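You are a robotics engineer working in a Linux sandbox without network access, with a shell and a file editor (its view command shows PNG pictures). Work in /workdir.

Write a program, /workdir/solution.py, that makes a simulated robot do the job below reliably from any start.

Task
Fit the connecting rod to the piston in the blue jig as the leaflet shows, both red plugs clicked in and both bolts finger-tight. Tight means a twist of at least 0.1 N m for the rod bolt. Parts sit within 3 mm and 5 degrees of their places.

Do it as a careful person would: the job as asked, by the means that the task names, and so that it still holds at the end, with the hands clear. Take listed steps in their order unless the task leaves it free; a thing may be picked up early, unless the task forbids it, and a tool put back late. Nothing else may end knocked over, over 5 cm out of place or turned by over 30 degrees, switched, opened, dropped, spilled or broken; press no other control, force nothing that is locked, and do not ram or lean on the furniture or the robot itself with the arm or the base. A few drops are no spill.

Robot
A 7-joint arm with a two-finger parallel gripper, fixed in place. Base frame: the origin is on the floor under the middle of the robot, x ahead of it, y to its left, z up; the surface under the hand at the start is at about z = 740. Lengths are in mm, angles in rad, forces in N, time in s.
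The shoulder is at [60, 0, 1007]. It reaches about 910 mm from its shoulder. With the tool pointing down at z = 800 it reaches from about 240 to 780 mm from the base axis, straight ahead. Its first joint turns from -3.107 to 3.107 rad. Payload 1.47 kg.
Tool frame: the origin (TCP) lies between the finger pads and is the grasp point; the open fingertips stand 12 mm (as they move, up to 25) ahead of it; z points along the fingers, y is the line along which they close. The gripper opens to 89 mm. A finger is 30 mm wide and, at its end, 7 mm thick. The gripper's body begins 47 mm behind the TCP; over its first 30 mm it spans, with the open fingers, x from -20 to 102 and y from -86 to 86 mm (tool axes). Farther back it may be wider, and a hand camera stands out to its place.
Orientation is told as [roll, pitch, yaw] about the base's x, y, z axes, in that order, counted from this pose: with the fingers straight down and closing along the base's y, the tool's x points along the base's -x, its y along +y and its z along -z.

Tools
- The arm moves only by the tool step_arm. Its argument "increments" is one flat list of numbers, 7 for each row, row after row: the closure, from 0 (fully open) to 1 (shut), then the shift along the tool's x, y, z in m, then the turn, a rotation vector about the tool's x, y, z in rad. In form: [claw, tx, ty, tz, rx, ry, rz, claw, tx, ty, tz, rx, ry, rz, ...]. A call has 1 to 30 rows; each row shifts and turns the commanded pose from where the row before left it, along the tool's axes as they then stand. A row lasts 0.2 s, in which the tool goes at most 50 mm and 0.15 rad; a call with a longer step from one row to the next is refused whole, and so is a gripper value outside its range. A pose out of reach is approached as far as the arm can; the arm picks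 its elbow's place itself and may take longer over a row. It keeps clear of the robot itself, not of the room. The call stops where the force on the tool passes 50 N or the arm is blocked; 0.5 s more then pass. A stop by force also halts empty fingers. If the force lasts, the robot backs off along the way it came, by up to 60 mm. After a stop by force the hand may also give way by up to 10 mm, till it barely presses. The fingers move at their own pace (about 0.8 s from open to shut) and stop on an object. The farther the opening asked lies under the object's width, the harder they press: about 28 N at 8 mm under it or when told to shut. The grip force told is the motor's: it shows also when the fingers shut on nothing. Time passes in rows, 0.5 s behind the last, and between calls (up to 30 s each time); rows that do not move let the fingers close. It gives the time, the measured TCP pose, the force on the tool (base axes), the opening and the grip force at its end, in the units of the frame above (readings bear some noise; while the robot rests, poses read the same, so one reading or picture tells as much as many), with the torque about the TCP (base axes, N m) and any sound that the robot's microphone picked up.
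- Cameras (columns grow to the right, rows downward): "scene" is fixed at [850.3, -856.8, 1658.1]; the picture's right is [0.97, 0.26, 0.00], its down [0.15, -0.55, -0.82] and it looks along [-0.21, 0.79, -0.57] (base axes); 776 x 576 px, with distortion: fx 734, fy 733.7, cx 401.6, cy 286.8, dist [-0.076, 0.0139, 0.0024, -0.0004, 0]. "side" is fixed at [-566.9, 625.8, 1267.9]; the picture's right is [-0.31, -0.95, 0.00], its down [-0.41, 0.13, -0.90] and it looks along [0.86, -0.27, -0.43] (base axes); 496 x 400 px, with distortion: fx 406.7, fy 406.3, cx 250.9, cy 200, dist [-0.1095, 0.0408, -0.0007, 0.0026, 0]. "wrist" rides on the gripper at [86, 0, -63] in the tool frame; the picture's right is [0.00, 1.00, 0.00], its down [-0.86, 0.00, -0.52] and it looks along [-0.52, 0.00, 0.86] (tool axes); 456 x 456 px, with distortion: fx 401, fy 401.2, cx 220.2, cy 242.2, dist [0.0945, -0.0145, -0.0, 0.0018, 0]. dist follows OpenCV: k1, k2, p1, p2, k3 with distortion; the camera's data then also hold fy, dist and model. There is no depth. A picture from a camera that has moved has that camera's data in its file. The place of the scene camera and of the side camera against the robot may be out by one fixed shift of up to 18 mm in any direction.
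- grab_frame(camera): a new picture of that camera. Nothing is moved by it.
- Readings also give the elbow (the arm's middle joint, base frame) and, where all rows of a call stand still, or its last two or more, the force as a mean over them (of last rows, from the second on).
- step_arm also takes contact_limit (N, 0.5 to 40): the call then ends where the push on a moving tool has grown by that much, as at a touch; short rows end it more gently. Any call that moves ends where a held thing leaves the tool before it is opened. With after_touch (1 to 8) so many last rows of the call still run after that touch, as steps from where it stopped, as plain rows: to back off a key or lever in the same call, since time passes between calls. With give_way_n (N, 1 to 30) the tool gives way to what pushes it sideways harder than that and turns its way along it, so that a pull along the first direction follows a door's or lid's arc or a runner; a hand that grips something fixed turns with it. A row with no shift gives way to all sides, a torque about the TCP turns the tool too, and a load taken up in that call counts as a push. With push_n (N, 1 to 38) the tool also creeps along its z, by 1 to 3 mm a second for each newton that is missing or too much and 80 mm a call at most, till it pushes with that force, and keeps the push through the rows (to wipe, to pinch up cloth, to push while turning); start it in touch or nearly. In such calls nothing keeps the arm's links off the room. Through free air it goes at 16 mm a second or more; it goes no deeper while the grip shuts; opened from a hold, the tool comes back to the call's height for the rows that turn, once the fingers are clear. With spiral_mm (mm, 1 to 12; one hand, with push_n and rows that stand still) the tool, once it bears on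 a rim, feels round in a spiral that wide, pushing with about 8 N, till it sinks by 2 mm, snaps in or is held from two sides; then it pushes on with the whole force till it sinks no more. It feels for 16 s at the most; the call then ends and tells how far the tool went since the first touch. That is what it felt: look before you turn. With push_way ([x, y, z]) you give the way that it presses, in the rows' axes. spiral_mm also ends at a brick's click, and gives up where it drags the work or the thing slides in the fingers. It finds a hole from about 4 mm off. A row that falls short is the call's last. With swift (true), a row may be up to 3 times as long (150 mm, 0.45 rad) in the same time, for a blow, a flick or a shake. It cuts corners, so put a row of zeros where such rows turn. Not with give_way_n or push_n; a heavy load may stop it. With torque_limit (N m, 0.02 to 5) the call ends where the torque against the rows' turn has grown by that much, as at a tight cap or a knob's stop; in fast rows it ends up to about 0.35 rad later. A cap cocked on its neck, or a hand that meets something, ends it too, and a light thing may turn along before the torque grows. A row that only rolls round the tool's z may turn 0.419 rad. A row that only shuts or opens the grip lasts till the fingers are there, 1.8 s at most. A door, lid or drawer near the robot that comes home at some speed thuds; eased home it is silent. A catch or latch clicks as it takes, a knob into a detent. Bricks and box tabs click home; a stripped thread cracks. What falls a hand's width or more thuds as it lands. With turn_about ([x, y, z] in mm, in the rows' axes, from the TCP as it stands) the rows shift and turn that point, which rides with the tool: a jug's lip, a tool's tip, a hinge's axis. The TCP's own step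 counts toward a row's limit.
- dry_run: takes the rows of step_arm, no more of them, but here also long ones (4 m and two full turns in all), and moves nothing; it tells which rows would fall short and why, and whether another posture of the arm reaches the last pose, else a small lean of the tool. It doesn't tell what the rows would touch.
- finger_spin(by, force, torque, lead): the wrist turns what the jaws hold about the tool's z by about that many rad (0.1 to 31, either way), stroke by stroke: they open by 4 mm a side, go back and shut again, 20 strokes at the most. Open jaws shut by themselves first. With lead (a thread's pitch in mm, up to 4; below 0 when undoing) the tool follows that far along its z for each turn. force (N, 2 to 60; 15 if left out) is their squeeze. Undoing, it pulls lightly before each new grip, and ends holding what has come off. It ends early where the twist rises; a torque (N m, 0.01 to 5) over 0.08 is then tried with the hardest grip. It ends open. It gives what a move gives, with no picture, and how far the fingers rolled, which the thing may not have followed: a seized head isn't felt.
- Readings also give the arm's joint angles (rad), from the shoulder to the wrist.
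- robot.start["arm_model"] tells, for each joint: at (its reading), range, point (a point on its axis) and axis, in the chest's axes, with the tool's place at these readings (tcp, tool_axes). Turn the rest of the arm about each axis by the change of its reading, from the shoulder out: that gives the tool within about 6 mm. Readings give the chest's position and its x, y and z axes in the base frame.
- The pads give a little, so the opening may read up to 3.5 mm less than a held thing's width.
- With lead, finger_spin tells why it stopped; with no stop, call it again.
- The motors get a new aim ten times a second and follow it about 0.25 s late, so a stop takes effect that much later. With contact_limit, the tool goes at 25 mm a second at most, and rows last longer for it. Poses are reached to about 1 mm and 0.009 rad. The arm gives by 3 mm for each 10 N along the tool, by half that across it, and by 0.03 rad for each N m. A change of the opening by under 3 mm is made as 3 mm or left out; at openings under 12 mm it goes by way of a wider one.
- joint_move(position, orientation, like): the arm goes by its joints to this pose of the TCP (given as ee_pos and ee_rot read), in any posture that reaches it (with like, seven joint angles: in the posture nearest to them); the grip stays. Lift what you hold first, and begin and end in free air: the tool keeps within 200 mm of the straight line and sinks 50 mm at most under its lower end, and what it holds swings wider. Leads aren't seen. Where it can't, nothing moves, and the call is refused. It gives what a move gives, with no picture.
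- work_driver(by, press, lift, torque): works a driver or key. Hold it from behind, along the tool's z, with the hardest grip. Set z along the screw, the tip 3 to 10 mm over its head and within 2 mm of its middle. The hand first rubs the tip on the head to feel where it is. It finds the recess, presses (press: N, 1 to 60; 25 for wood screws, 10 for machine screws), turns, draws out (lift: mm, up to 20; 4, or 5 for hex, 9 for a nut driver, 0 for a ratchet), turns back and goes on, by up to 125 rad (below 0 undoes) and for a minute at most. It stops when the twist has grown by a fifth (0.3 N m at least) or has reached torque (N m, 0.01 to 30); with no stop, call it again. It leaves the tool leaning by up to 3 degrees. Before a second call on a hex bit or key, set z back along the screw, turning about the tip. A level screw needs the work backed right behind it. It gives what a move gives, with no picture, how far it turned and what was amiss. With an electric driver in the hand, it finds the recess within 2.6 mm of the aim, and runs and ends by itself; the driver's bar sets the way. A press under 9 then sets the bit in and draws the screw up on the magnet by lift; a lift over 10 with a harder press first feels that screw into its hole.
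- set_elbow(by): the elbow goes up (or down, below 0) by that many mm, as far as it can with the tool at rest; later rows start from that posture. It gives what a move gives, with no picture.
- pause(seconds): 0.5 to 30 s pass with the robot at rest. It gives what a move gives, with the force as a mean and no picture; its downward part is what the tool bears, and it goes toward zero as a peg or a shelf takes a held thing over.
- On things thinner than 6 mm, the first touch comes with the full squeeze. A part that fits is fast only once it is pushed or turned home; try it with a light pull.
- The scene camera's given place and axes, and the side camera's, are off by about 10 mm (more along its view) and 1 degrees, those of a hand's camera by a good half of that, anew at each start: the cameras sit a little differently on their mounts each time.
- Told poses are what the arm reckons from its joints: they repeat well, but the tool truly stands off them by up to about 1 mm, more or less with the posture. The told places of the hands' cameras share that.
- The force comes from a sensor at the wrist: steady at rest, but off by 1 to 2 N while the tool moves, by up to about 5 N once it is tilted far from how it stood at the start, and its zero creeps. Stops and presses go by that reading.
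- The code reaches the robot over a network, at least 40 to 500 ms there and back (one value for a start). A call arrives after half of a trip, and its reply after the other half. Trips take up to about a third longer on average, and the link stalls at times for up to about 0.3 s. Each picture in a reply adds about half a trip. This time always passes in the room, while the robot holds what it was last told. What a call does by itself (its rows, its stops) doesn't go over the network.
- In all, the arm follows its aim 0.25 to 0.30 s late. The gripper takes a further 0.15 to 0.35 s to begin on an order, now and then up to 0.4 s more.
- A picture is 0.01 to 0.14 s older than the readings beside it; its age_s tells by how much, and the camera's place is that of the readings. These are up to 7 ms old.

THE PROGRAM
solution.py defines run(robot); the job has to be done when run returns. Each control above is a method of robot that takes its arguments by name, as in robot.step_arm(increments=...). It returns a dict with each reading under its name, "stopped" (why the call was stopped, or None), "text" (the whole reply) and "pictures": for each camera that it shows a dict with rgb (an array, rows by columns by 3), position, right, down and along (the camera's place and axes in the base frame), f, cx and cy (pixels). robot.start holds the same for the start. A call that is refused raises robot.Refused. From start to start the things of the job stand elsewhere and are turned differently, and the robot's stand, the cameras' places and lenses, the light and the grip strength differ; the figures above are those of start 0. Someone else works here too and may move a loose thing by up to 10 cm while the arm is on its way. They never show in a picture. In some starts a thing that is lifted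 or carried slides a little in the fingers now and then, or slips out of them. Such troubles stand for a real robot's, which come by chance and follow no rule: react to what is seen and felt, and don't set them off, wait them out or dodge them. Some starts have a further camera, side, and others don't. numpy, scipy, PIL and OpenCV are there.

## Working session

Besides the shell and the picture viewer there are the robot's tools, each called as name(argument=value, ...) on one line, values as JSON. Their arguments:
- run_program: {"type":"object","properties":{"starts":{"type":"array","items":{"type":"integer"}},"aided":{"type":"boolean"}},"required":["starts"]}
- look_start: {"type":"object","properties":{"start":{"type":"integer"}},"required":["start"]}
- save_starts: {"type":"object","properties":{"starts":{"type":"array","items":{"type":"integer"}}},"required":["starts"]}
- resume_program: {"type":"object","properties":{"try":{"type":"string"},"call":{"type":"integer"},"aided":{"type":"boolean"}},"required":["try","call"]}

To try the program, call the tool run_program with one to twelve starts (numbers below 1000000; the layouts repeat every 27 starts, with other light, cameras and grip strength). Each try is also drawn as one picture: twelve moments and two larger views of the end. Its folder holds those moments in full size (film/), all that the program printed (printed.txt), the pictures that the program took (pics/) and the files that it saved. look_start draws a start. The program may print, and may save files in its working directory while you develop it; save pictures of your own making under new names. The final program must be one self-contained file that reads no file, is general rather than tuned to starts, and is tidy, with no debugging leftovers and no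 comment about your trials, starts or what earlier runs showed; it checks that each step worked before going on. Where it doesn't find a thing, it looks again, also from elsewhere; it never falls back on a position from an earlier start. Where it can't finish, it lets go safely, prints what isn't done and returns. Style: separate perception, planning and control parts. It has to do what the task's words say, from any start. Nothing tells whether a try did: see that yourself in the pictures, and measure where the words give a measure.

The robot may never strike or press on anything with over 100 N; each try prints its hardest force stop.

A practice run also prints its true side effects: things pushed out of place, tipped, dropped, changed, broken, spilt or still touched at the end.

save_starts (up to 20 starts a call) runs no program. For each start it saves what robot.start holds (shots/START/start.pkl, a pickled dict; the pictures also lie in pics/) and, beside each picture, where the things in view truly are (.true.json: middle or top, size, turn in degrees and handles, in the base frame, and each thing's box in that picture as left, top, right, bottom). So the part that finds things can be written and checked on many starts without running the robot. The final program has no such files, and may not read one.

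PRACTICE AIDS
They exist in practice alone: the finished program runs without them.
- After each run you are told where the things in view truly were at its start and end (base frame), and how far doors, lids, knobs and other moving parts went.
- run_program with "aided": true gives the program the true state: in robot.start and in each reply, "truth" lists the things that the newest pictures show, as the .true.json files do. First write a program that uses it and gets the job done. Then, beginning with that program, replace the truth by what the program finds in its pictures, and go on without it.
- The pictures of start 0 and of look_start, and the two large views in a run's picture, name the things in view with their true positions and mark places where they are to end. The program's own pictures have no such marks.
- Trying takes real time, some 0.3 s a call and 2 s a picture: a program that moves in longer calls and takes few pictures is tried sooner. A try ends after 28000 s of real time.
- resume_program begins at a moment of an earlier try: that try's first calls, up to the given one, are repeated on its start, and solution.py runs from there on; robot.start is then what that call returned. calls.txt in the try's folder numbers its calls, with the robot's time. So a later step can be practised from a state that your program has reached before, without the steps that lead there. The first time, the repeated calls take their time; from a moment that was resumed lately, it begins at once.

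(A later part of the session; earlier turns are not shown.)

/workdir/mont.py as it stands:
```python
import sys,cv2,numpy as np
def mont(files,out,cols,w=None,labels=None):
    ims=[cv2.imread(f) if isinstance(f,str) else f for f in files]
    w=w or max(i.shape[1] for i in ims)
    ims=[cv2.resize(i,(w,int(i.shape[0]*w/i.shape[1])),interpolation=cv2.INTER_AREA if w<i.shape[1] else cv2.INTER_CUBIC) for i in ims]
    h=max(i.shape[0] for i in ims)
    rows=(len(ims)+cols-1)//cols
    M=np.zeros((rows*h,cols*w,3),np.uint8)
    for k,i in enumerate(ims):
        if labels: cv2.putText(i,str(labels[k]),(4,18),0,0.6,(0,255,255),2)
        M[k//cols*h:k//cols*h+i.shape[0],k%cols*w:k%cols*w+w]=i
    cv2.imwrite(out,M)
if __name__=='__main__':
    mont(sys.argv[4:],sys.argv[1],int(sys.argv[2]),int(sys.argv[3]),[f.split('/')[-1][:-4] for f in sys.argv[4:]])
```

```bash
cd /workdir && cat dev.py mk.sh sum.py pics.py lib.py; ls runs | tail -12; ls runs/034_start3
```

```text
# ---- development only ----
import pickle,json,time,traceback,sys
LOG=open('log.txt','w'); SHOTS=[]; G={'J':np.eye(4),'calls':0,'clock':0,'depth':0}; START={}; T00=time.time()
np.set_printoptions(precision=2,suppress=True,linewidth=170)
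def L(*a): print('  '*G['depth']+' '.join(map(str,a)),file=LOG,flush=True)
def rel(J,T):
    D=inv(J)@T; return '%s r%s'%(D[:3,3].round(1),np.degrees(rotvec(D[:3,:3])).round(1))
def at(p): return apply(inv(G['J']),p).round(1)
def desc(T):
    D=inv(G['J'])@T; return '%s tilt %.0f lean %.0f cam %.0f'%(D[:3,3].round(1),np.degrees(np.arccos(np.clip(-D[2,2],-1,1))),np.degrees(np.arcsin(D[2,1])),np.degrees(heading(D[:3,0])))
def pdesc(p): return '%s %s %s %.2f'%(p.kind.name,at(p.T[:3,3]),'lying' if p.lying else 'z%s'%(G['J'][:3,:3].T@p.T[:3,2]).round(2),p.share)
def wrap(owner,name,after=None,before=None,nest=False):
    f=getattr(owner,name) if owner else globals()[name]
    def g(*a,**k):
        pre=before(*a,**k) if before else None
        G['depth']+=nest; t=time.process_time()
        try: r=f(*a,**k)
        finally: G['depth']-=nest
        G['dt']=time.process_time()-t
        if after: after(r,pre,*a,**k)
        return r
    setattr(owner,name,g) if owner else globals().__setitem__(name,g)
def shot(v,_,arm,mount):
    f=sys._getframe(2); tag=[]
    while f and len(tag)<2:
        if f.f_code.co_name not in('picture','<listcomp>','g','tour','close_look'): tag.append(f.f_code.co_name)
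        f=f.f_back
    v.tag='%d %s'%(len(SHOTS),' '.join(tag)); v.n=len(SHOTS)
    SHOTS.append(dict(jpg=cv2.imencode('.png',v.rgb)[1],lens=dict(f=v.focal[0],fy=v.focal[1],cx=v.centre[0],cy=v.centre[1],dist=v.dist,position=v.told[:3,3],right=v.told[:3,0],down=v.told[:3,1],along=v.told[:3,2]),tag=v.tag,tool=v.tool,opening=v.opening,mount=mount,truth=G.get('truth'),call=G['calls'],
        bodies=[(next(k for k,m in MESHES.items() if m is b.mesh),b.T) for b in G['lookout'].scene.bodies()] if G.get('lookout') and G['lookout'].scene else [], load=G.get('handler') and G['handler'].load and (G['handler'].load.kind.name,G['handler'].load.hold)))
MESHES={'jig':JIG,'piston':PISTON,'stand':STAND,'wide':WIDE_BOARD,'narrow':NARROW_BOARD,'leaflet':LEAFLET,**{k.name:k.mesh for k in STOCK}}
def N(): return '[c%d p%d]'%(G['calls'],len(SHOTS)-1)
def st(a): return '%s F%s op %.1f %s'%(at(a.T[:3,3]),(a.force@G['J'][:3,:3]).round(1),a.opening,(a.stopped or '').split(': ')[-1][:45])
wrap(Arm,'picture',shot)
def noted(r,_,a,reply):
    G['clock']=reply.get('clock',0)
    for l in reply.get('text','').split('\n'):
        if l.startswith('heard'): L('***',l,N())
wrap(Arm,'_note',noted)
wrap(Arm,'slide',lambda r,_,a,goal,step,touch: r or L('touch',touch,st(a),'to go %.1f'%gap(a.T,goal)[0],N()))
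wrap(Arm,'feel_in',lambda r,p,a,way,f,s: L('spiral',f,s,'moved',((a.T[:3,3]-p)@G['J'][:3,:3]).round(1),st(a),N()),lambda a,*k:a.T[:3,3])
wrap(Arm,'screw',lambda r,_,a,*k: L('screw',r,G.get('rolled'),st(a),N()))
wrap(Arm,'true_up',lambda r,p,a: (p[0]>.8 or p[1]>.012) and L('true_up %.1f %.3f -> %.1f %.3f'%(*p,*gap(a.T,a.aim))),lambda a:gap(a.T,a.aim))
wrap(Router,'route',lambda r,_,*a: (r is None or G['dt']>1.5) and L('route',''.join('L' if l[2] else 'J' for l in r) if r else None,'%.0fs'%G['dt']))
wrap(Lookout,'__init__',lambda r,_,s,a: G.update(lookout=s)); wrap(Handler,'__init__',lambda r,_,s,*a: G.update(handler=s))
wrap(Scene,'__init__',lambda r,_,s,jig: G.update(J=jig))
wrap(None,'calibrated',lambda r,_,m,j,V,*a: L('cal',rel(j,r[1]),'mount',rel(np.eye(4),r[0]),len(V)))
wrap(Scene,'chart_fixtures',lambda r,_,s,V: L('fixtures',*['%s %s'%(k,at(b.T[:3,3]).round()[:2]) for k,b in s.fixtures.items()],'%.0fs'%G['dt']))
wrap(Scene,'review',lambda r,p,s,V: L('review',len(V),'new:','; '.join(pdesc(x) for x in s.loose if x not in p),'doubts',[at(x).round()[:2].tolist() for x in r],'lacking',[k.name for k in s.lacking()],'%.0fs'%G['dt'],N()),lambda s,V:list(s.loose),True)
wrap(Scene,'confirm',lambda r,p,s,part,V: L('confirm',r,pdesc(part),'by %.1f mm %.1f deg'%tuple(np.array(part.kind.misfit(p,part.T))*[1,57.3]),N()),lambda s,part,V:part.T)
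wrap(Lookout,'search',None,lambda s,k,around=None: L('search',k.name,None if around is None else at(around)),True)
for n_ in('by_grips','anyhow'): wrap(Transfer,n_,lambda r,_,t,n_=n_: L('plan' if n_=='by_grips' else 'ROUGH',r and (desc(r[0].tool),'w %.1f op %.0f'%(r[0].width,r[0].opening),'' if r[1] is t.place.seat else 'STAGE %s'%at(r[1].T[:3,3])),'%.0fs'%G['dt']))
wrap(None,'plan_shove',lambda r,*a: L('SHOVE',r and (desc(r[0]),r[2],(r[3]@G['J'][:3,:2]).round()),'%.0fs'%G['dt']))
wrap(Handler,'pick',lambda r,p,h,part,V,v: L('picked op %.1f refit %.1f mm %.1f deg'%(h.arm.opening,*np.array(part.kind.misfit(inv(v.hold),inv(h.load.hold)))*[1,57.3]),N()),lambda h,part,*a:part.T)
wrap(Handler,'carry',lambda v,_,h,seat: L('carried',desc(v.tool),'gap',v.gap,'op',v.opening,N()))
wrap(None,'between_pads',lambda r,_,part,view,*a: L('pads %.2f'%r.share,(drift(inv(view.tool)@r.T,inv(view.tool)@part.T,part.mesh.middle)*[1,1,1,57.3,57.3,57.3]).round(1)[::2][:2],'%.1f deg'%(57.3*drift(inv(view.tool)@r.T,inv(view.tool)@part.T,part.mesh.middle)[4]),TR(part.kind,r.middle),'p%d'%view.n))
wrap(None,'common_shift',lambda r,*a: L('jig seen',(r@G['J'][:3,:3]).round(1)))
wrap(Handler,'advance',lambda r,_,h,*a: L('advanced short %.1f'%r,st(h.arm),N()))
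wrap(Handler,'leave',lambda r,_,h,*a: L('left',st(h.arm),N()))
wrap(Handler,'recover',None,lambda h: h.load and L('recover',st(h.arm),N()))
wrap(None,'seated',lambda r,_,seat,*a: L('check %.2f'%r.share,rel(pose(seat.T[:3,3],G['J'][:3,:3]),pose(r.T[:3,3],r.T[:3,:3]@seat.T[:3,:3].T@G['J'][:3,:3])),TR(seat.kind,r.middle),N()))
NAMES={ROD:'connecting rod',CAP:'rod bearing cap',PIN:'gudgeon pin',SHELL:'bearing shell',CORE:'yellow transit core',SLEEVE:'dowel sleeve',PLUG:'red pin plug',BOLT:'rod bolt'}
def TR(kind,p):
    c=[t for t in G.get('truth') or [] if t['name']==NAMES[kind]]
    if not c: return ''
    t=min(c,key=lambda t:np.linalg.norm(t['centre']-p)); return 'true %s tilt %s'%(((t['centre']-p)@G['J'][:3,:3]).round(0),t.get('tilt'))
def FINAL():
    s=G['lookout'].scene
    if s and G.get('seen'): L('FINAL',*['%s %s/%s;'%(n,((t['centre']-p.middle)@G['J'][:3,:3]).round(0).astype(int),t.get('tilt')) for n,p in s.fitted.items() for t in sorted([t for t in G['seen'].get(NAMES[p.kind],[])],key=lambda t:np.linalg.norm(t['centre']-p.middle))[:1] if p.kind in(SHELL,CORE,PIN)])
def fitting(j,name,seat,b):
    G['depth']=0; L('==',name,b,N(),'clock %.0f real %.0f cpu %.0f'%(G['clock'],time.time()-T00,time.process_time()))
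    pickle.dump(dict(state=snapshot(j)),open('state_%d.pkl'%G['calls'],'wb'))
def snapshot(j):
    s=j.scene; P=lambda p:(p.kind.name,p.T,p.share,p.lying)
    return dict(jig=s.jig,white=s.white,mount=j.lookout.mount,fixtures={k:b.T for k,b in s.fixtures.items()},loose=[P(p) for p in s.loose],fitted={k:P(p) for k,p in s.fitted.items()},to_do=list(j.to_do),aim=j.arm.aim,asked=j.arm.asked,start=START)
wrap(Job,'fit',None,fitting,True)
def setback(r,_,s,*a):
    L('!!!',*a,N()); G['fails']=G.get('fails',0)+1
    if 'is to be seen' in a[0] or G['fails']>14: raise SystemError('dev stop')
wrap(Setback,'__init__',setback)
_run=run
def run(robot):
    START.update({k:v for k,v in robot.start.items() if k!='pictures'}); G['truth']=robot.start.get('truth')
    def spy(f):
        def g(**k):
            G['calls']+=1; r=f(**k); G['truth']=r.get('truth',G['truth']); G['rolled']=r.get('fingers rolled')
            for n in {t['name'] for t in r.get('truth') or []}: G.setdefault('seen',{})[n]=[t for t in r['truth'] if t['name']==n]
            return r
        return g
    for n in('step_arm','joint_move','grab_frame','finger_spin'): setattr(robot,n,spy(getattr(robot,n)))
    try:
        if 'RESUME' not in globals(): _run(robot)
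        else:
            S=pickle.load(open(RESUME,'rb'))['state']; START.update(S['start']); K={k.name:k for k in STOCK}; G['calls']=int(RESUME.split('_')[-1][:-4])
            r=robot.pause(seconds=.5); robot.start={**S['start'],**r,'pictures':robot.grab_frame(camera='wrist')['pictures']}
            def P(n,*a): return Part(K[n],*a)
            arm=Arm(robot); arm.aim,arm.asked=S['aim'],S['asked']; lo=Lookout(arm); lo.mount=S['mount']; lo.camera.T=lo.camera.told@lo.mount; s=lo.scene=Scene(S['jig']); s.white=S['white']
            s.fixtures={k:Body(MESHES[k.split()[0]],T) for k,T in S['fixtures'].items()}; s.loose=[P(*p) for p in S['loose']]; s.fitted={k:P(*p) for k,p in S['fitted'].items()}
            job=Job(arm,lo); job.to_do={k:v for k,v in job.to_do.items() if k in S['to_do'][:STEPS]}; job.work(); job.withdraw(); print('left',list(job.to_do))
    except SystemError: print('dev stop')
    except Exception: L(traceback.format_exc()); raise
    finally:
        G['depth']=0; FINAL(); L('end',N(),'clock %.0f real %.0f cpu %.0f'%(G['clock'],time.time()-T00,time.process_time()))
        pickle.dump(dict(shots=SHOTS,start=START,jig=G['J'],mount=G['lookout'].mount),open('shots.pkl','wb'))
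# mk.sh [RUN CALL [STEPS]] : dev build, optionally resuming from a saved state
cat src/*.py dev.py > solution.py
if [ -n "$1" ]; then echo "RESUME='$(ls -d /workdir/runs/$1*/state_$2.pkl | tail -1)'; STEPS=${3:-20}" >> solution.py; fi
python -m pyflakes solution.py 2>/dev/null | head
# sum.py RUNPREFIX : anomalies of each try
import sys,glob,re
for d in sorted(sum((glob.glob(f'/workdir/runs/{a}*') for a in sys.argv[1:]),[]),key=lambda d:(d.split('/')[-1][:3],int(re.findall(r'start(\d+)',d)[0]))):
    try: ls=open(d+'/log.txt').read().splitlines()
    except OSError: continue
    st=int(re.findall(r'start(\d+)',d)[0]); print('#',d.split('/')[-1],'L%d'%(st%27)); step=''
    for l in ls:
        s=l.strip()
        if s.startswith('=='): step=' '.join(s.split('[')[0].split()[1:-1])
        elif s.startswith(('!!!','ROUGH','SHOVE','FINAL','end','Trace','search')) or ('***' in s and 'snap' not in s) or 'Error' in s: print('  ',step+':' if s[:3] not in('FIN','end') else '',re.sub(r'\s+',' ',s)[:170])
# pics.py RUN n n n ... [-o] : montage of program pictures (with -o: model overlay; -z: zoom on load/last body)
exec(open('/workdir/lib.py').read())
a=[x for x in sys.argv[2:] if x[0]!='-']; fl=[x for x in sys.argv[2:] if x[0]=='-']
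f=sorted(glob.glob(f'/workdir/runs/{sys.argv[1]}*/shots.pkl'))[-1]; d=pickle.load(open(f,'rb')); ims=[]
M={'jig':JIG,'piston':PISTON,'stand':STAND,'wide':WIDE_BOARD,'narrow':NARROW_BOARD,'leaflet':LEAFLET,**{k.name:k.mesh for k in STOCK}}
for n in a:
    s=d['shots'][int(n)]; v=View({**s['lens'],'rgb':cv2.imdecode(s['jpg'],1)},s['tool'],s['opening']); v.T=v.told@s['mount']
    B=[Body(M[k],T) for k,T in s['bodies']]+([Body(M[s['load'][0]],v.tool@inv(s['load'][1]))] if s['load'] else [])
    z=[x[2:] for x in fl if x.startswith('-z')]
    if z:
        c=[b for b in B if b.mesh is M[z[0]]]; b=min(c,key=lambda b:np.linalg.norm(v.project(b.middle)-v.centre))
        im=overlay(v,[b],[x for x in B if x is not b]+v.fingers,size=400,pad=30,draw='-o' in fl)
    else: im=overlay(v,B,v.fingers,size=456,crop=False,draw='-o' in fl)
    cv2.putText(im,s['tag'],(4,14),0,.45,(0,255,255),1); ims.append(im)
w=min(len(ims),3 if len(ims) in(5,6,9) else 4)
while len(ims)%w: ims.append(ims[0]*0)
if os.path.exists('v/a.png'): os.remove('v/a.png')
cv2.imwrite('v/a.png',np.vstack([np.hstack(ims[i:i+w]) for i in range(0,len(ims),w)]))
# offline development helpers
import time,json,pickle,sys,glob,os
ORDER=sorted(glob.glob('/workdir/src/*.py'))
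exec(compile(''.join(open(n).read() for n in ORDER),'ALL','exec'))
exec(open('/workdir/truthlib.py').read())
from mont import mont
np.set_printoptions(precision=2,suppress=True,linewidth=170)
def views_of(f,D=np.eye(4)):
    V=[]
    for s in pickle.load(open(f,'rb')):
        if 'wrist' in s['pictures']:
            d=s['pose']; v=View(s['pictures']['wrist'],pose(d['ee_pos'],Rotation.from_euler('xyz',d['ee_rot']).as_matrix()@TOOL_DOWN),d['opening']); v.T=v.told@D; v.tag=s.get('tag'); V.append(v)
    return V
def bgr(v,g=.75): return np.clip(255*(v.rgb[...,::-1]/255.)**g,0,255).astype(np.uint8)
def overlay(v,bodies,others=(),size=640,crop=True,pad=12,draw=True):
    os_=[Outline(v,b,[*others,*[x for x in bodies if x is not b]]) for b in bodies]
    uv=np.concatenate([o.uv for o in os_]) if crop else np.array([[pad,pad],v.size-pad])
    if not len(uv): uv=np.array([[pad,pad],v.size-pad])
    c=(uv.min(0)+uv.max(0))/2; r=(uv.max(0)-uv.min(0)).max()/2+pad; s=size/(2*r)
    g=-1 if v.T[2,1]>0 else 1
    M=np.array([[g*s,0,size/2-g*s*c[0]],[0,g*s,size/2-g*s*c[1]]])
    im=cv2.warpAffine(bgr(v),M,(size,size),flags=cv2.INTER_CUBIC)
    if draw:
      for o in os_:
        for p in o.uv@M[:,:2].T+M[:,2]: cv2.circle(im,(int(p[0]*8),int(p[1]*8)),7,(0,255,0),-1,cv2.LINE_AA,3)
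    return im
def load(run):
    f=sorted(glob.glob(f'/workdir/runs/{run}*/shots.pkl'))[-1]; d=pickle.load(open(f,'rb')); V=[]
    for s in d['shots']:
        v=View({**s['lens'],'rgb':cv2.imdecode(s['jpg'],1)},s['tool'],s['opening']); v.T=v.told@d.get('mount',s['mount']); v.tag=s['tag']; v.truth=s.get('truth'); V.append(v)
    return d,V
KINDS={k.name:k for k in STOCK}
def scene_of(st):
    J,F,P=pickle.load(open(f'/workdir/v/scene_{st}.pkl','rb')); M={'stand':STAND,'wide board':WIDE_BOARD,'narrow board':NARROW_BOARD,'leaflet':LEAFLET}
    fixed={n:Body(M[n],T) for n,T in F.items()}; fixed.update(jig=Body(JIG,J),piston=Body(PISTON,J),room=Body(ROOM,J))
    parts=[Part(KINDS[n],T) for n,T in P if apply(inv(J),T[:3,3])[0]>-400 and apply(inv(J),T[:3,3])[0]<610][:11]+[Part(ROD,F['stand']@pose([0,0,STAND_HEIGHT]))]
    for p in parts:
        T=laid_down(p,J[2,3],rad(25),3.5)
        if T is not None: p.T,p.lying=T,True
    return Kinematics(pickle.load(open(f'/workdir/shots/{st}/start.pkl','rb'))),J,fixed,parts
def desc(T,jig):
    L=inv(jig)@T; return 'tilt %2.0f lean %3.0f cam %4.0f'%(np.degrees(np.arccos(np.clip(-L[2,2],-1,1))),np.degrees(np.arcsin(L[2,1])),np.degrees(heading(L[:3,0])))
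def state_at(st,name):
    K,jig,fixed,parts=scene_of(st); done=[]
    for n,seat in assembly(jig).items():
        c=[p for p in parts if p.kind is seat.kind]
        if seat.kind is SHELL: c.sort(key=lambda p:-p.T[2,2]*seat.T[2,2])
        if seat.kind is PLUG: c.sort(key=lambda p:-p.T[:3,2]@seat.T[:3,2])
        parts.remove(c[0])
        if n==name: return jig,Space(K,[*fixed.values(),*parts,*done]),c[0],seat
        done.append(Part(seat.kind,seat.T))
def plan_transfer(space,jig,part,seat,b):
    t=Transfer(space,jig,part,seat,b); return t.has_way_in and (t.by_grips() or t.anyhow())
032_start1
033_start0
033_start2
033_start4
034_start10
034_start11
034_start3
034_start5
034_start6
034_start7
034_start8
034_start9
calls.txt
film
film.png
log.txt
pics
printed.txt
shots.pkl
solution.py
state_124.pkl
state_163.pkl
state_201.pkl
state_233.pkl
state_268.pkl
state_307.pkl
state_384.pkl
state_445.pkl
state_485.pkl
state_494.pkl
state_500.pkl
state_517.pkl
state_524.pkl
state_531.pkl
state_90.pkl
```

```bash
cd /workdir && cat src/d2_fit.py src/d5_parts.py
```

```text
def outlines_of(body, views, others):
    return [Outline(view, body, [*others, *view.fingers]) for view in views]


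def drift(T, origin, pivot):
    """The shift of pivot, a point of the body, and the turn that lead from origin to T."""
    return np.concatenate([apply(T, pivot) - apply(origin, pivot), rotvec(T[:3, :3] @ origin[:3, :3].T)])


def stepped(T, step, pivot):
    R = turn(step[3:]) @ T[:3, :3]
    return pose(apply(T, pivot) + step[:3] - R @ pivot, R)


def spread(sigmas, axes=np.eye(3)):
    """The covariance of a pose that may be shifted along and turned about the axes by about that much."""
    both = np.kron(np.eye(2), axes)
    return both @ np.diag(np.square(sigmas)) @ both.T


def fitted(body, views, others, freedom, reaches, pivot=None):
    """The pose in which the body's edges lie best on those of the views.

    freedom is the covariance of the given pose, taken at the pivot, a point in the body's frame.
    """
    T, stiffness = body.T, np.linalg.inv(freedom)
    pivot = body.mesh.middle if pivot is None else pivot
    for reach in reaches:
        outlines = outlines_of(Body(body.mesh, T), views, others)
        rows = [(o.jacobian(apply(T, pivot)), *o.search(reach), o.weights) for o in outlines]
        step, _ = settle(*map(np.concatenate, zip(*rows)), stiffness, stiffness @ drift(T, body.T, pivot), reach)
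        T = stepped(T, step, pivot)
    return T


def evidence(body, views, others, tolerance=1.2):
    """The share of the body's edges that the views bear out, and the length of those that they should show."""
    borne, length = 0.0, 0.0
    for outline in outlines_of(body, views, others):
        offsets, strengths = outline.search(tolerance + 0.5)
        if len(offsets):
            borne += outline.weights @ (strengths * np.exp(-0.5 * (offsets / tolerance) ** 2)).max(1)
            length += outline.weights.sum()
    return borne / max(length, 1.0), length


def calibrated(mount, jig, views, reaches):
    """The correction to the wrist camera's place and the jig's pose that best explain the views."""
    stiffness = np.diag(1 / np.square([30, 30, 3, 0.002, 0.002, 0.2, 6, 6, 12, 0.012, 0.012, 0.012]))
    expected = jig
    for reach in reaches:
        rows = []
        for view in views:
            view.T = view.told @ mount
            outline = Outline(view, Body(JIG, jig), [Body(PISTON, jig), *view.fingers])
            of_camera = outline.jacobian(view.position) @ np.kron(np.eye(2), view.T[:3, :3])
            rows.append((np.column_stack([outline.jacobian(jig[:3, 3]), -of_camera]),
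                         *outline.search(reach), outline.weights))
        so_far = np.concatenate([drift(jig, expected, np.zeros(3)), drift(mount, np.eye(4), np.zeros(3))])
        step, _ = settle(*map(np.concatenate, zip(*rows)), stiffness, stiffness @ so_far, reach)
        jig, mount = stepped(jig, step[:6], np.zeros(3)), mount @ twist(step[6:])
    for view in views:
        view.T = view.told @ mount
    return mount, jig


def upright(part):
    """The part's pose, turned about its own axis, if it has one, till its x points up or ahead."""
    if not part.kind.lathed:
        return part.T
    axis = part.T[:3, 2]
    return pose(part.T[:3, 3], frame_from(axis, np.cross(axis, Z) if abs(axis[2]) < 0.9 else Y))


def best_fit(kind, starts, views, others, freedom, reaches=(10, 5, 3, 2), pivot=None):
    """The part, fitted from each of the starting poses, that the views bear out best."""
    parts = []
    for start, roll in itertools.product(starts, kind.rolls):
        own = freedom
        if kind.lathed:
            along = np.outer(*[np.concatenate([np.zeros(3), start[:3, 2]])] * 2)
            own = (np.eye(6) - along) @ freedom @ (np.eye(6) - along) + along * (0.1 if len(kind.rolls) > 1 else 1e-8)
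        part = Part(kind, fitted(Part(kind, start @ roll), views, others, own, reaches, pivot))
        part.share, part.length = evidence(part, views, others)
        if kind.lathed:
            part.T = pose(part.T[:3, 3], frame_from(part.T[:3, 2], start[:3, 1]))
        parts.append(part)
    return max(parts, key=lambda part: part.share)


LOOSE = spread([5, 5, 3, 0.12, 0.12, 0.12])
ON_TOP = spread([5, 5, 0.05, 3e-4, 3e-4, 0.1])


def laid_down(part, bench, slant, slack):
    """The part's pose when set exactly on the bench or on a board, or None if it does not nearly lie so."""
    kind, T = part.kind, upright(part)
    up = min(((rest @ S)[2, :3] for rest in kind.rests for S in kind.alike), key=lambda up: angle_between(up, T[2, :3]))
    rested = stepped(part.T, np.concatenate([np.zeros(3), np.cross(T[:3, :3] @ up, Z)]), kind.mesh.middle)
    above = min(apply(rested, kind.mesh.corners)[:, 2].min() - bench - np.array([0, BOARD_TOP]), key=abs)
    return shifted(rested, -Z * above) if angle_between(up, T[2, :3]) < slant and abs(above) < slack else None


def measured(part, views, others, bench, reaches=(8, 5, 3, 2)):
    """The part as the views show it: lying on a top, unless they clearly speak against that."""
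    free = best_fit(part.kind, [part.T], views, others, LOOSE, reaches)
    starts = [T for T in (laid_down(start, bench, rad(20), 4.5) for start in (free, part)) if T is not None]
    if not starts:
        return free
    lying = best_fit(part.kind, starts, views, others, ON_TOP, (5, 3, 2))
    lying.lying = True
    return lying if lying.share > 0.86 * free.share - 0.04 * (part.kind is SLEEVE) else free
def stir_of(chart, clues):
    """Where on the chart the views agree that something unknown lies, from 0 to 1."""
    disc, stirs = cv2.getStructuringElement(cv2.MORPH_ELLIPSE, (15, 15)), []
    for clue in clues:
        colourful = np.maximum(likeness(clue.tints, "red", 0.3), likeness(clue.tints, "yellow", 0.3))
        stir = np.maximum(clue.edges.max(0), colourful)
        stirs.append(cv2.GaussianBlur(cv2.morphologyEx(stir, cv2.MORPH_CLOSE, disc), (0, 0), 2))
    views, masks = [clue.view for clue in clues], [clue.open for clue in clues]
    found = []
    for height in (6, 15, 26):
        layers = chart.layers(views, stirs, masks, height)
        found.append(middle_values(layers, 0.25) * (np.isfinite(layers).sum(0) > 1))
    return cv2.GaussianBlur(np.max(found, axis=0), (0, 0), 1)


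def colour_error(part, clues):
    """How far the middle tint of the pixels that the part would cover is from its own."""
    tints = np.concatenate([clue.tints[clue.view.silhouette([part]) & clue.open] for clue in clues])
    return np.linalg.norm(np.median(tints, axis=0) - TINTS[part.kind.colour]) if len(tints) else 0.0


def shows_colour(clues, spot, colour):
    around = (spot + grid(span(-14, 14, 2), span(-14, 14, 2), [12]))[None]
    shares = [np.mean(likeness(sample(clue.tints, clue.view.project(around)), colour, 0.3) > 0.6) for clue in clues]
    return np.median(shares) > 0.04


def convincing(kind):
    """The share of its edges that has to show, for a part to be believed.

    Its colour may speak for it, and of a sleeve often little but the bore stands out from the bench.
    """
    return 0.33 if kind.colour == "grey" and kind is not SLEEVE else 0.27


def credible(part, others, jig, lacking):
    """Whether a part that has just been found is likely to be real: the odder it lies, the better it has to show."""
    skin = apply(part.T, part.kind.skin)
    sunk = min(body.mesh.distance(apply(inv(body.T), skin), 5).min() for body in others)
    odd = not part.lying and part.kind.colour not in ("red", "yellow")
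    return (-2.5 < sunk < 3 and in_box(apply(inv(jig), part.middle)[:2], *BENCH)
            and part.share > convincing(part.kind) + 0.07 * odd + 0.15 * (lacking[part.kind] <= 0))


def recognise(spot, clues, others, floors, jig, lacking):
    """The part that best explains the clues near the spot, lying on or between the floors; or None."""
    views, guesses = [clue.view for clue in clues], []
    for kind in STOCK:
        if kind is not ROD and shows_colour(clues, spot, kind.colour):
            reach = min(kind.mesh.radius, 36)
            shifts = grid(span(-reach, reach, 2), span(-reach, reach, 2), floors)
            shifts = shifts[np.hypot(*shifts[:, :2].T) <= reach]
            found = [best_shift(Part(kind, shifted(T, spot)), clues[:4], others, shifts) for T in kind.lies]
            guesses += [(support, Part(kind, T)) for support, T in sorted(found, key=lambda guess: -guess[0])[:3]]
    parts = [measured(part, views, others, jig[2, 3], (6, 4, 2, 2))
             for _, part in sorted(guesses, key=lambda guess: -guess[0])[:9]]
    parts = [part for part in parts if credible(part, others, jig, lacking) and colour_error(part, clues) < 0.3]
    return max(parts, key=lambda part: (part.share - 0.24) * part.length, default=None)


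def find_parts(chart, views, white, solid, flat, lacking):
    """The parts that the views show besides the known bodies, and the spots that stay unexplained.

    Faint traces are followed only while parts are lacking.
    """
    clues = {view: Clues(view, white, solid, flat) for view in views}
    stir, found, doubts = stir_of(chart, list(clues.values())), [], []
    lacking = collections.Counter(lacking)
    while stir.max() > (0.3 if +lacking else 0.55) and len(doubts) < (8 if +lacking else 3):
        spot, others = chart.points[np.unravel_index(np.argmax(stir), stir.shape)], [*solid, *flat, *found]
        stir[np.linalg.norm(chart.points - spot, axis=2) < 16] = 0
        near = [clues[view] for view in nearest_views(views, spot + 12 * Z, others, 6)]
        raised = any(body.mesh.distance(apply(inv(body.T), spot + 6 * Z), 40) < 40
                     for body in flat if body.mesh is not BENCH_TOP)
        floors = (0, 4, 8, 11.5) if raised else (0,)
        part = recognise(spot, near, others, floors, chart.jig, lacking) if len(near) > 1 else None
        if part is None:
            doubts.append(spot)
            continue
        found.append(part)
        lacking[part.kind] -= 1
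        for height in (5, 15, 26):
            stir[part.mesh.distance(apply(inv(part.T), chart.points + height * Z), 20) < 18] = 0
        for clue in clues.values():
            clue.explain(part)
    return found, doubts
```

```bash
cd /workdir && awk '/== lower shell/{f=1} f' runs/034_start3/log.txt | cut -c1-190 | head -75
```

```text
== lower shell 0.0 [c307 p62] clock 632 real 2006 cpu 279
  confirm True shell [ 171.2 -151.    26.6] lying 0.69 by 0.3 mm 0.4 deg [c318 p64]
  plan ('[ 171.2 -151.    26.1] tilt 0 lean 0 cam 160', 'w 23.7 op 37', '') 2s
  true_up 1.0 0.003 -> 0.9 0.003
  picked op 23.6 refit 0.3 mm 0.2 deg [c329 p66]
  carried [ -0.   -0.2 201.5] tilt 0 lean 0 cam 90 gap 6 op 31.7 [c333 p66]
  pads 0.67 [-0.8  1. ] -0.1 deg true [-0.  0. -0.] tilt 0 p67
  jig seen [0.5 0.2 0.3]
  true_up 0.8 0.003 -> 1.0 0.003
  touch 4 [  0.9   0.4 197.9] F[ 0.  -0.4 -0.9] op 23.6 the force on the tool changed by as much as w to go 5.1 [c338 p67]
  advanced short -4.0 [  0.9   0.4 197.9] F[ 0.  -0.4 -0.9] op 23.6 the force on the tool changed by as much as w [c338 p67]
  left [  0.6  -0.3 243.4] F[-0.1 -0.8 -1.1] op 32.0  [c340 p67]
  check 0.74 [-0.2 -0.3  0.3] r[-1.6 -0.2 -0.2] true [-0.  0. -1.] tilt 1 [c346 p69]
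  jig seen [ 0.1 -0.1  0.1]
  touch 10 [ -0.2   0.7 220.7] F[ 0.1 -0.9  0.2] op 42.5 the force on the tool changed by as much as w to go 10.9 [c353 p70]
  advanced short -1.1 [ -0.2   0.7 220.7] F[ 0.1 -0.9  0.2] op 42.5 the force on the tool changed by as much as w [c353 p70]
  check 0.66 [-0.3 -0.3  0.1] r[-1.5  0.1 -0.2] true [-0.  0. -0.] tilt 1 [c360 p72]
  jig seen [ 0.1 -0.   0.3]
  touch 18 [ -0.2   1.1 220.6] F[ 0.3 -0.7 -0.4] op 41.9 the force on the tool changed by as much as w to go 10.6 [c365 p73]
  advanced short -1.5 [ -0.2   1.1 220.6] F[ 0.3 -0.7 -0.4] op 41.9 the force on the tool changed by as much as w [c365 p73]
  check 0.65 [-0.3 -0.5  0.1] r[-1.7  0.1 -0.2] true [-0.  0. -0.] tilt 1 [c372 p75]
  jig seen [-0.1 -0.2  0.2]
  advanced short -1.7 [ -0.3   1.2 220.3] F[ 2.4 -3.7 16.6] op 43.6  [c377 p76]
  check 0.67 [-0.4 -0.2  0.3] r[-1.5  0.2 -0.2] true [ 0.  0. -1.] tilt 1 [c384 p78]
== core 0.0 [c384 p78] clock 777 real 2160 cpu 288
  confirm True core [280.4 133.2  28.4] lying 0.47 by 0.4 mm 0.5 deg [c397 p80]
  plan ('[281.3 128.1  36.5] tilt 33 lean 15 cam -112', 'w 56.0 op 69', 'STAGE [560. -82.  28.]') 2s
  picked op 55.3 refit 0.5 mm 0.1 deg [c408 p82]
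  carried [564.1 -83.1  36.3] tilt 30 lean 0 cam -15 gap 0 op 69.0 [c411 p82]
  touch 4 [564.4 -82.9  37.2] F[-0.4 -0.8 -0.9] op 55.3 the force on the tool changed by as much as w to go 5.9 [c413 p82]
  advanced short 0.9 [564.4 -82.9  37.2] F[-0.4 -0.8 -0.9] op 55.3 the force on the tool changed by as much as w [c413 p82]
  left [586.6 -89.3  77. ] F[-0.5 -0.6 -1.5] op 69.1  [c415 p82]
  confirm True core [558.9 -82.5  28.8] lying 0.52 by 1.5 mm 0.1 deg [c421 p84]
  plan ('[558.9 -82.5  53.3] tilt 0 lean 0 cam 75', 'w 32.0 op 45', '') 0s
  picked op 32.0 refit 0.3 mm 0.0 deg [c430 p86]
  carried [ -0.   -0.2 221. ] tilt 0 lean 0 cam 90 gap 0 op 40.0 [c433 p86]
  pads 0.31 [ 0.2 -0.2] -0.0 deg true [ 0.  0. -1.] tilt 15 p87
  jig seen [0.3 0.2 1.1]
  advanced short -1.3 [  0.1  -0.  220.7] F[ 0.4 -1.6  0.5] op 32.0  [c437 p87]
  left [  0.2  -0.5 265. ] F[-0.4 -0.5 -1.2] op 40.0  [c439 p87]
  check 0.49 [-0.  -0.5 -0.2] r[ 0.  -0.  -0.3] true [ 0.  1. -1.] tilt 16 [c445 p89]
== upper shell 0.0 [c445 p89] clock 902 real 2257 cpu 295
  confirm True shell [390.2  60.3   0.4] lying 0.60 by 0.4 mm 0.3 deg [c451 p91]
  plan ('[390.1  60.3  46.8] tilt 0 lean -0 cam -95', 'w 23.7 op 37', '') 0s
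  picked op 23.6 refit 0.2 mm 0.0 deg [c461 p93]
  carried [ -0.    0.2 251.3] tilt 0 lean 0 cam 90 gap 9 op 31.7 [c463 p93]
  pads 0.76 [-1.3 -0.2] 0.2 deg true [ 0.  1. -1.] tilt 180 p94
  carried [  0.6   1.6 251.1] tilt 0 lean -0 cam 90 gap 9 op 31.7 [c466 p94]
  jig seen [0.1 0.2 1. ]
  touch 4 [  0.4   1.9 247.5] F[-0.4 -0.6 -0.7] op 23.6 the force on the tool changed by as much as w to go 7.4 [c470 p95]
  advanced short -4.6 [  0.4   1.9 247.5] F[-0.4 -0.6 -0.7] op 23.6 the force on the tool changed by as much as w [c470 p95]
  left [  0.6   1.2 293.5] F[-0.1 -1.  -1.1] op 32.0  [c472 p95]
  check 0.57 [ 3.5 -0.4  0. ] r[-1.2 -1.  -0.9] true [-0.  0. -1.] tilt 178 [c478 p97]
  check 0.57 [ 3.1 -0.5 -0. ] r[-1.4 -0.3 -1.4] true [ 0.  0. -1.] tilt 178 [c485 p99]
  !!! it sits 3.0 mm and 2 degrees off [c485 p99]
== upper shell 0.5 [c485 p99] clock 966 real 2322 cpu 298
  confirm True shell [  3.2  -0.4 195.3] z[-0.01 -0.13  0.99] 0.58 by 2.1 mm 9.1 deg [c494 p101]
  plan None 0s
  SHOVE None 0s
  ROUGH None 28s
  SHOVE None 0s
  !!! there is no way to take the shell [c494 p101]
== upper shell 1.0 [c494 p101] clock 980 real 2371 cpu 329
  confirm True shell [  3.1  -0.4 195.8] z[-0.   -0.16  0.99] 0.53 by 0.6 mm 1.4 deg [c500 p103]
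  plan None 0s
  ROUGH None 28s
  SHOVE None 0s
  !!! there is no way to take the shell [c500 p103]
== upper shell 1.5 [c500 p103] clock 1016 real 2437 cpu 359
  confirm True shell [  3.4  -0.2 195.5] z[-0.   -0.19  0.98] 0.53 by 0.5 mm 1.8 deg [c506 p105]
  plan None 0s
  SHOVE None 0s
  ROUGH ('[ 44.    7.2 216.4] tilt 27 lean -27 cam 82', 'w 84.0 op 88', 'STAGE [560.  -79.5   4.9]') 29s
  left [ 64.3   2.2 257.3] F[-0.6 -0.4 -1.2] op 87.7  [c517 p107]
  !!! the jaws did not close on the shell as they should [c517 p107]
```

```bash
cd /workdir && awk '/== rear sleeve/{f=1} f' runs/034_start8/log.txt | cut -c1-170 | head -130
```

```text
== rear sleeve 0.0 [c257 p52] clock 518 real 1856 cpu 239
  confirm True sleeve [ 55.3 125.6   8.5] lying 0.37 by 1.3 mm 0.0 deg [c267 p54]
  plan None 1s
  ROUGH ('[ 56.7 115.2  35.4] tilt 10 lean 5 cam -75', 'w 20.0 op 24', 'STAGE [ 200. -127.    8.]') 30s
  picked op 12.1 refit 4.1 mm 0.1 deg [c277 p56]
  carried [ 190.4 -124.4   33.2] tilt 10 lean 5 cam 150 gap 0 op 24.0 [c283 p56]
  touch 4 [ 191.7 -123.3   35.6] F[-0.3 -0.   0.6] op 11.6 the force on the tool changed by as much as w to go 7.6 [c285 p56]
  advanced short 2.4 [ 191.7 -123.3   35.6] F[-0.3 -0.   0.6] op 11.6 the force on the tool changed by as much as w [c285 p56]
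  left [ 182.7 -123.7   80.1] F[-0.2  0.   0.1] op 23.6  [c287 p56]
  confirm True sleeve [-212.2  -67.3   14.7] lying 0.53 by 1.9 mm 0.0 deg [c294 p58]
  plan ('[-212.4  -67.3   40.7] tilt 0 lean 0 cam 150', 'w 12.0 op 25', '') 6s
  true_up 0.9 0.003 -> 0.6 0.003
  picked op 12.1 refit 0.7 mm 0.1 deg [c304 p60]
  *** heard: thud [c305 p60]
  !!! the arm was stopped on its way (the held thing left the tool; the commanded pose is now the measured one) [c305 p60]
recover [-118.3   -9.5  172.6] F[-0.1  0.3  0.2] op 0.0 the held thing left the tool; the commanded p [c305 p60]
search sleeve [-118.9  -10.4  146.6]
    confirm True bolt [-216.6 -135.6    6.9] lying 0.60 by 1.1 mm 0.2 deg [c327 p66]
  review 6 new: sleeve [-65.9  -7.4  17.6] z[-0.13  0.99  0.04] 0.50 doubts [[-207.0, -13.0], [-189.0, -10.0]] lacking [] 10s [c327 p66]
== rear sleeve 0.5 [c327 p66] clock 688 real 2068 cpu 308
  confirm True sleeve [ 200.2 -124.7    9. ] lying 0.48 by 2.1 mm 0.3 deg [c335 p68]
  plan ('[ 200.1 -124.8   33.4] tilt 0 lean 0 cam 180', 'w 12.0 op 25', '') 2s
  picked op 12.1 refit 0.2 mm 0.1 deg [c346 p70]
  carried [ -0.   36.5 222.6] tilt 0 lean -0 cam 180 gap 1.5 op 20.0 [c348 p70]
  pads 0.49 [-0.1  0.6] -0.1 deg true [ 1.  0. -0.] tilt 0 p71
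  jig seen [-0.   0.3 -0.5]
  touch 4 [  0.1  36.8 221.9] F[-0.5  0.2  0.8] op 12.1 the force on the tool changed by as much as w to go 4.1 [c352 p71]
  advanced short -0.4 [  0.1  36.8 221.9] F[-0.5  0.2  0.8] op 12.1 the force on the tool changed by as much as w [c352 p71]
  left [  0.   36.8 267.5] F[-0.1  0.1 -0. ] op 20.1  [c354 p71]
  check 0.56 [-0.3  0.2  0.7] r[ 0.1 -0.1  0. ] true [ 2.  1. -1.] tilt 0 [c361 p73]
== front sleeve 0.0 [c361 p73] clock 773 real 2151 cpu 319
  confirm True sleeve [-65.1  -7.1  17.4] z[-0.14  0.99  0.01] 0.44 by 0.9 mm 2.1 deg [c369 p75]
  plan None 11s
  ROUGH ('[-73.4  -7.6  41. ] tilt 14 lean -1 cam -174', 'w 20.0 op 24', 'STAGE [ 200. -127.    6.]') 37s
  true_up 1.0 0.003 -> 0.8 0.006
  picked op 16.0 refit 0.5 mm 0.0 deg [c382 p77]
  carried [ 200.9 -126.1   30.6] tilt 3 lean -1 cam 66 gap 0 op 24.0 [c386 p77]
  touch 4 [ 200.6 -126.2   32.5] F[-0.2 -0.   0.3] op 16.0 the force on the tool changed by as much as w to go 6.9 [c388 p77]
  advanced short 1.9 [ 200.6 -126.2   32.5] F[-0.2 -0.   0.3] op 16.0 the force on the tool changed by as much as w [c388 p77]
  left [ 200.9 -127.7   77.5] F[-0.1 -0.   0.1] op 23.6  [c390 p77]
  confirm False sleeve [ 199.6 -127.1    7.9] z[ 0.93 -0.38  0.01] 1.00 by 0.0 mm 0.0 deg [c398 p79]
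  search sleeve [ 199.6 -127.1    7.9]
      confirm True shell [148.6 -98.1  27.1] lying 0.57 by 1.2 mm 0.4 deg [c418 p85]
    review 6 new: sleeve [ 199.3 -123.3    6.9] lying 0.44 doubts [[-120.0, -94.0], [-90.0, -85.0], [-108.0, -82.0], [-120.0, -55.0], [-99.0, -58.0], [-72.0, -67.0]] lack
  confirm True sleeve [ 199.5 -123.8    6.9] lying 0.40 by 0.6 mm 0.9 deg [c427 p87]
  plan ('[ 184.8 -117.4   28.7] tilt 0 lean -0 cam -24', 'w 12.0 op 25', '') 5s
  picked op 11.6 refit 1.0 mm 0.0 deg [c436 p89]
  carried [-22.7 -36.5 213.5] tilt 90 lean -0 cam 180 gap 0 op 20.0 [c439 p89]
  pads 0.53 [-0.4  0.6] -0.0 deg true [ 1.  1. -0.] tilt 180 p90
  jig seen [ 0.7 -0.7 -0.2]
  touch 4 [-22.4 -36.6 213.5] F[ 0.7 -0.1  1.2] op 11.6 the force on the tool changed by as much as w to go 3.2 [c443 p90]
  advanced short 0.2 [-22.4 -36.6 213.5] F[ 0.7 -0.1  1.2] op 11.6 the force on the tool changed by as much as w [c443 p90]
  left [-67.9 -37.2 213.8] F[ 0.7 -0.1  0.5] op 20.4  [c445 p90]
  check 0.60 [-0.  -0.1  0. ] r[-0.1 -0.2 -0. ] true [ 2.  1. -0.] tilt 180 [c453 p92]
== lower shell 0.0 [c453 p92] clock 986 real 2395 cpu 399
  confirm True shell [149.1 -98.3  27.3] lying 0.69 by 0.6 mm 0.4 deg [c464 p94]
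  plan ('[149.1 -98.3  25.8] tilt 0 lean -0 cam -122', 'w 23.7 op 37', '') 0s
  true_up 0.9 0.004 -> 0.7 0.004
  picked op 23.6 refit 1.3 mm 0.3 deg [c475 p96]
  carried [ -0.   -0.9 201.6] tilt 0 lean 0 cam 90 gap 6 op 31.7 [c479 p96]
  pads 0.53 [-0.7 -0.2] -0.3 deg true [ 1.  1. -0.] tilt 0 p97
  jig seen [0.  0.6 1. ]
  touch 4 [  0.4  -0.  197.7] F[-0.2  0.7  0.6] op 23.6 the force on the tool changed by as much as w to go 4.6 [c483 p97]
  advanced short -4.4 [  0.4  -0.  197.7] F[-0.2  0.7  0.6] op 23.6 the force on the tool changed by as much as w [c483 p97]
  left [  0.   -0.5 243.6] F[-0.1  0.2 -0.2] op 32.0  [c485 p97]
  check 0.60 [-0.5  0.6 -0.1] r[ 0.2  0.  -0.3] true [ 2. -0. -0.] tilt 0 [c492 p99]
== core 0.0 [c492 p99] clock 1064 real 2477 cpu 405
  confirm True core [431.1 -43.2  30.3] lying 0.48 by 0.6 mm 0.4 deg [c498 p101]
  plan ('[431.  -43.2  54.9] tilt 0 lean 0 cam 26', 'w 32.0 op 45', '') 0s
  picked op 32.0 refit 0.1 mm 0.0 deg [c507 p103]
  carried [  0.   -0.  220.6] tilt 0 lean 0 cam 90 gap 0 op 40.0 [c509 p103]
  pads 0.34 [ 0.2 -0.1] 0.0 deg true [ 0.  0. -1.] tilt 0 p104
  jig seen [0.  0.6 1.3]
  advanced short -1.6 [ -1.    1.1 220.3] F[ 0.1 -0.6  1.4] op 32.0  [c513 p104]
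  left [ -1.1   0.8 265.1] F[-0.1 -0.1  0.2] op 40.0  [c515 p104]
  check 0.55 [-1.8  0.4 -0.1] r[ 0.  -0.2 -0.2] true [ 1.  0. -1.] tilt 2 [c522 p106]
== upper shell 0.0 [c522 p106] clock 1116 real 2520 cpu 407
  confirm True shell [402.7  50.9   2.3] lying 0.54 by 0.5 mm 0.6 deg [c530 p108]
  plan ('[399.4  39.7  47.3] tilt 15 lean 0 cam 75', 'w 23.7 op 37', '') 0s
  picked op 23.6 refit 0.4 mm 0.2 deg [c540 p110]
  carried [ -0.1 -11.3 249.8] tilt 15 lean 0 cam 90 gap 9 op 31.7 [c542 p110]
  pads 0.67 [-0.3  0.1] 0.8 deg true [ 1.  1. -1.] tilt 180 p111
  jig seen [0.6 0.2 1.1]
  touch 4 [  0.3 -11.2 245.6] F[-0.1  0.2  0.9] op 23.6 the force on the tool changed by as much as w to go 6.8 [c546 p111]
  advanced short -5.2 [  0.3 -11.2 245.6] F[-0.1  0.2  0.9] op 23.6 the force on the tool changed by as much as w [c546 p111]
  left [  0.4 -23.  289.9] F[-0.1  0.1 -0. ] op 32.0  [c548 p111]
  check 0.59 [-0.5  0.9  0.7] r[ 0.2 -0.1  0.1] true [ 1.  1. -1.] tilt 180 [c556 p113]
== cap 0.0 [c556 p113] clock 1171 real 2572 cpu 409
  confirm True cap [402.2 110.6   2.5] lying 0.43 by 1.7 mm 0.4 deg [c565 p115]
  plan None 0s
  ROUGH ('[387.5 103.6  44.5] tilt 20 lean -17 cam 11', 'w 28.0 op 32', 'STAGE [ 160. -127.    0.]') 18s
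  picked op 26.0 refit 4.4 mm 0.1 deg [c575 p117]
  carried [ 176.  -124.    41.6] tilt 20 lean -17 cam 161 gap 0 op 32.0 [c579 p117]
  touch 4 [ 175.7 -123.7   46.1] F[-0.2  0.1 -2.1] op 25.7 the force on the tool changed by as much as w to go 9.5 [c581 p117]
  advanced short 4.5 [ 175.7 -123.7   46.1] F[-0.2  0.1 -2.1] op 25.7 the force on the tool changed by as much as w [c581 p117]
  left [ 187.4 -114.    88.6] F[-0.3  0.2 -0.3] op 32.0  [c583 p117]
  confirm True cap [ 158.6 -124.4    0.8] lying 0.49 by 4.5 mm 4.5 deg [c589 p119]
  plan ('[ 158.3 -124.4   54.3] tilt 0 lean -0 cam -20', 'w 24.0 op 37', '') 0s
  picked op 24.0 refit 0.2 mm 0.1 deg [c600 p121]
  carried [ -0.    0.1 251.1] tilt 0 lean 0 cam 90 gap 1.5 op 32.0 [c602 p121]
  pads 0.65 [0.6 0.1] -0.1 deg true [ 1.  1. -1.] tilt 0 p122
  jig seen [0.3 0.6 1.1]
  true_up 1.7 0.003 -> 0.7 0.005
  touch 4 [ -0.    0.7 249.9] F[ 0.   0.2 -1.5] op 24.0 the force on the tool changed by as much as w to go 2.0 [c607 p122]
  advanced short -2.7 [ -0.    0.7 249.9] F[ 0.   0.2 -1.5] op 24.0 the force on the tool changed by as much as w [c607 p122]
  left [  0.1   0.2 295.3] F[ 0.1  0.4 -0.2] op 32.0  [c609 p122]
  check 0.64 [-0.4  0.8  0.3] r[-0.1 -0.4  0.1] true [ 2.  1. -1.] tilt 0 [c616 p124]
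== rear bolt 0.0 [c616 p124] clock 1303 real 2741 cpu 431
  confirm True bolt [-249.4 -136.     6.8] lying 0.60 by 1.8 mm 0.2 deg [c622 p126]
  plan None 1s
  ROUGH ('[-264.3 -131.2   29.9] tilt 10 lean 0 cam -17', 'w 8.0 op 12', 'STAGE [ 169.1 -118.7    8.3]') 26s
  picked op 7.1 refit 0.2 mm 0.1 deg [c632 p128]
  carried [ 157.3 -129.2   31.4] tilt 10 lean 1 cam 43 gap 0 op 12.0 [c635 p128]
  touch 4 [ 157.6 -129.6   32.8] F[-0.3  0.4 -0.1] op 7.1 the force on the tool changed by as much as w to go 6.4 [c637 p128]
  advanced short 1.4 [ 157.6 -129.6   32.8] F[-0.3  0.4 -0.1] op 7.1 the force on the tool changed by as much as w [c637 p128]
  left [ 162.4 -123.6   78. ] F[-0.2  0.5 -0.3] op 12.4  [c639 p128]
  confirm True bolt [ 169.3 -119.3    9.2] lying 0.58 by 0.6 mm 0.9 deg [c647 p130]
  plan ('[ 185.4 -104.1   29.9] tilt 7 lean 0 cam 43', 'w 13.6 op 27', '') 0s
  true_up 1.0 0.002 -> 0.6 0.002
  picked op 13.3 refit 0.7 mm 0.1 deg [c659 p132]
  carried [-17.2  36.5 252.1] tilt 75 lean 0 cam -0 gap 8 op 21.6 [c664 p132]
  pads 0.42 [ 0.7 -0.7] -4.1 deg true [1. 1. 0.] tilt 5 p133
  carried [-19.2  36.9 249.9] tilt 79 lean 0 cam 1 gap 8 op 21.6 [c667 p133]
  jig seen [-0.4  0.4 -0.5]
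  true_up 1.2 0.005 -> 0.4 0.007
  advanced short 0.6 [-19.6  37.5 250. ] F[ 0.7 -0.1  0.2] op 13.3  [c672 p134]
  left [-64.8  36.7 257.6] F[ 0.6 -0.2  0.6] op 21.9  [c674 p134]
  check 0.48 [0.1 0.4 0.3] r[-0.1 -0.  -0. ] true [1. 1. 0.] tilt 0 [c683 p136]
  jig seen [-0.2 -0.2 -0. ]
  advanced short -0.7 [  0.2  36.2 252. ] F[-0.1  0.  -0. ] op 26.0  [c689 p137]
```

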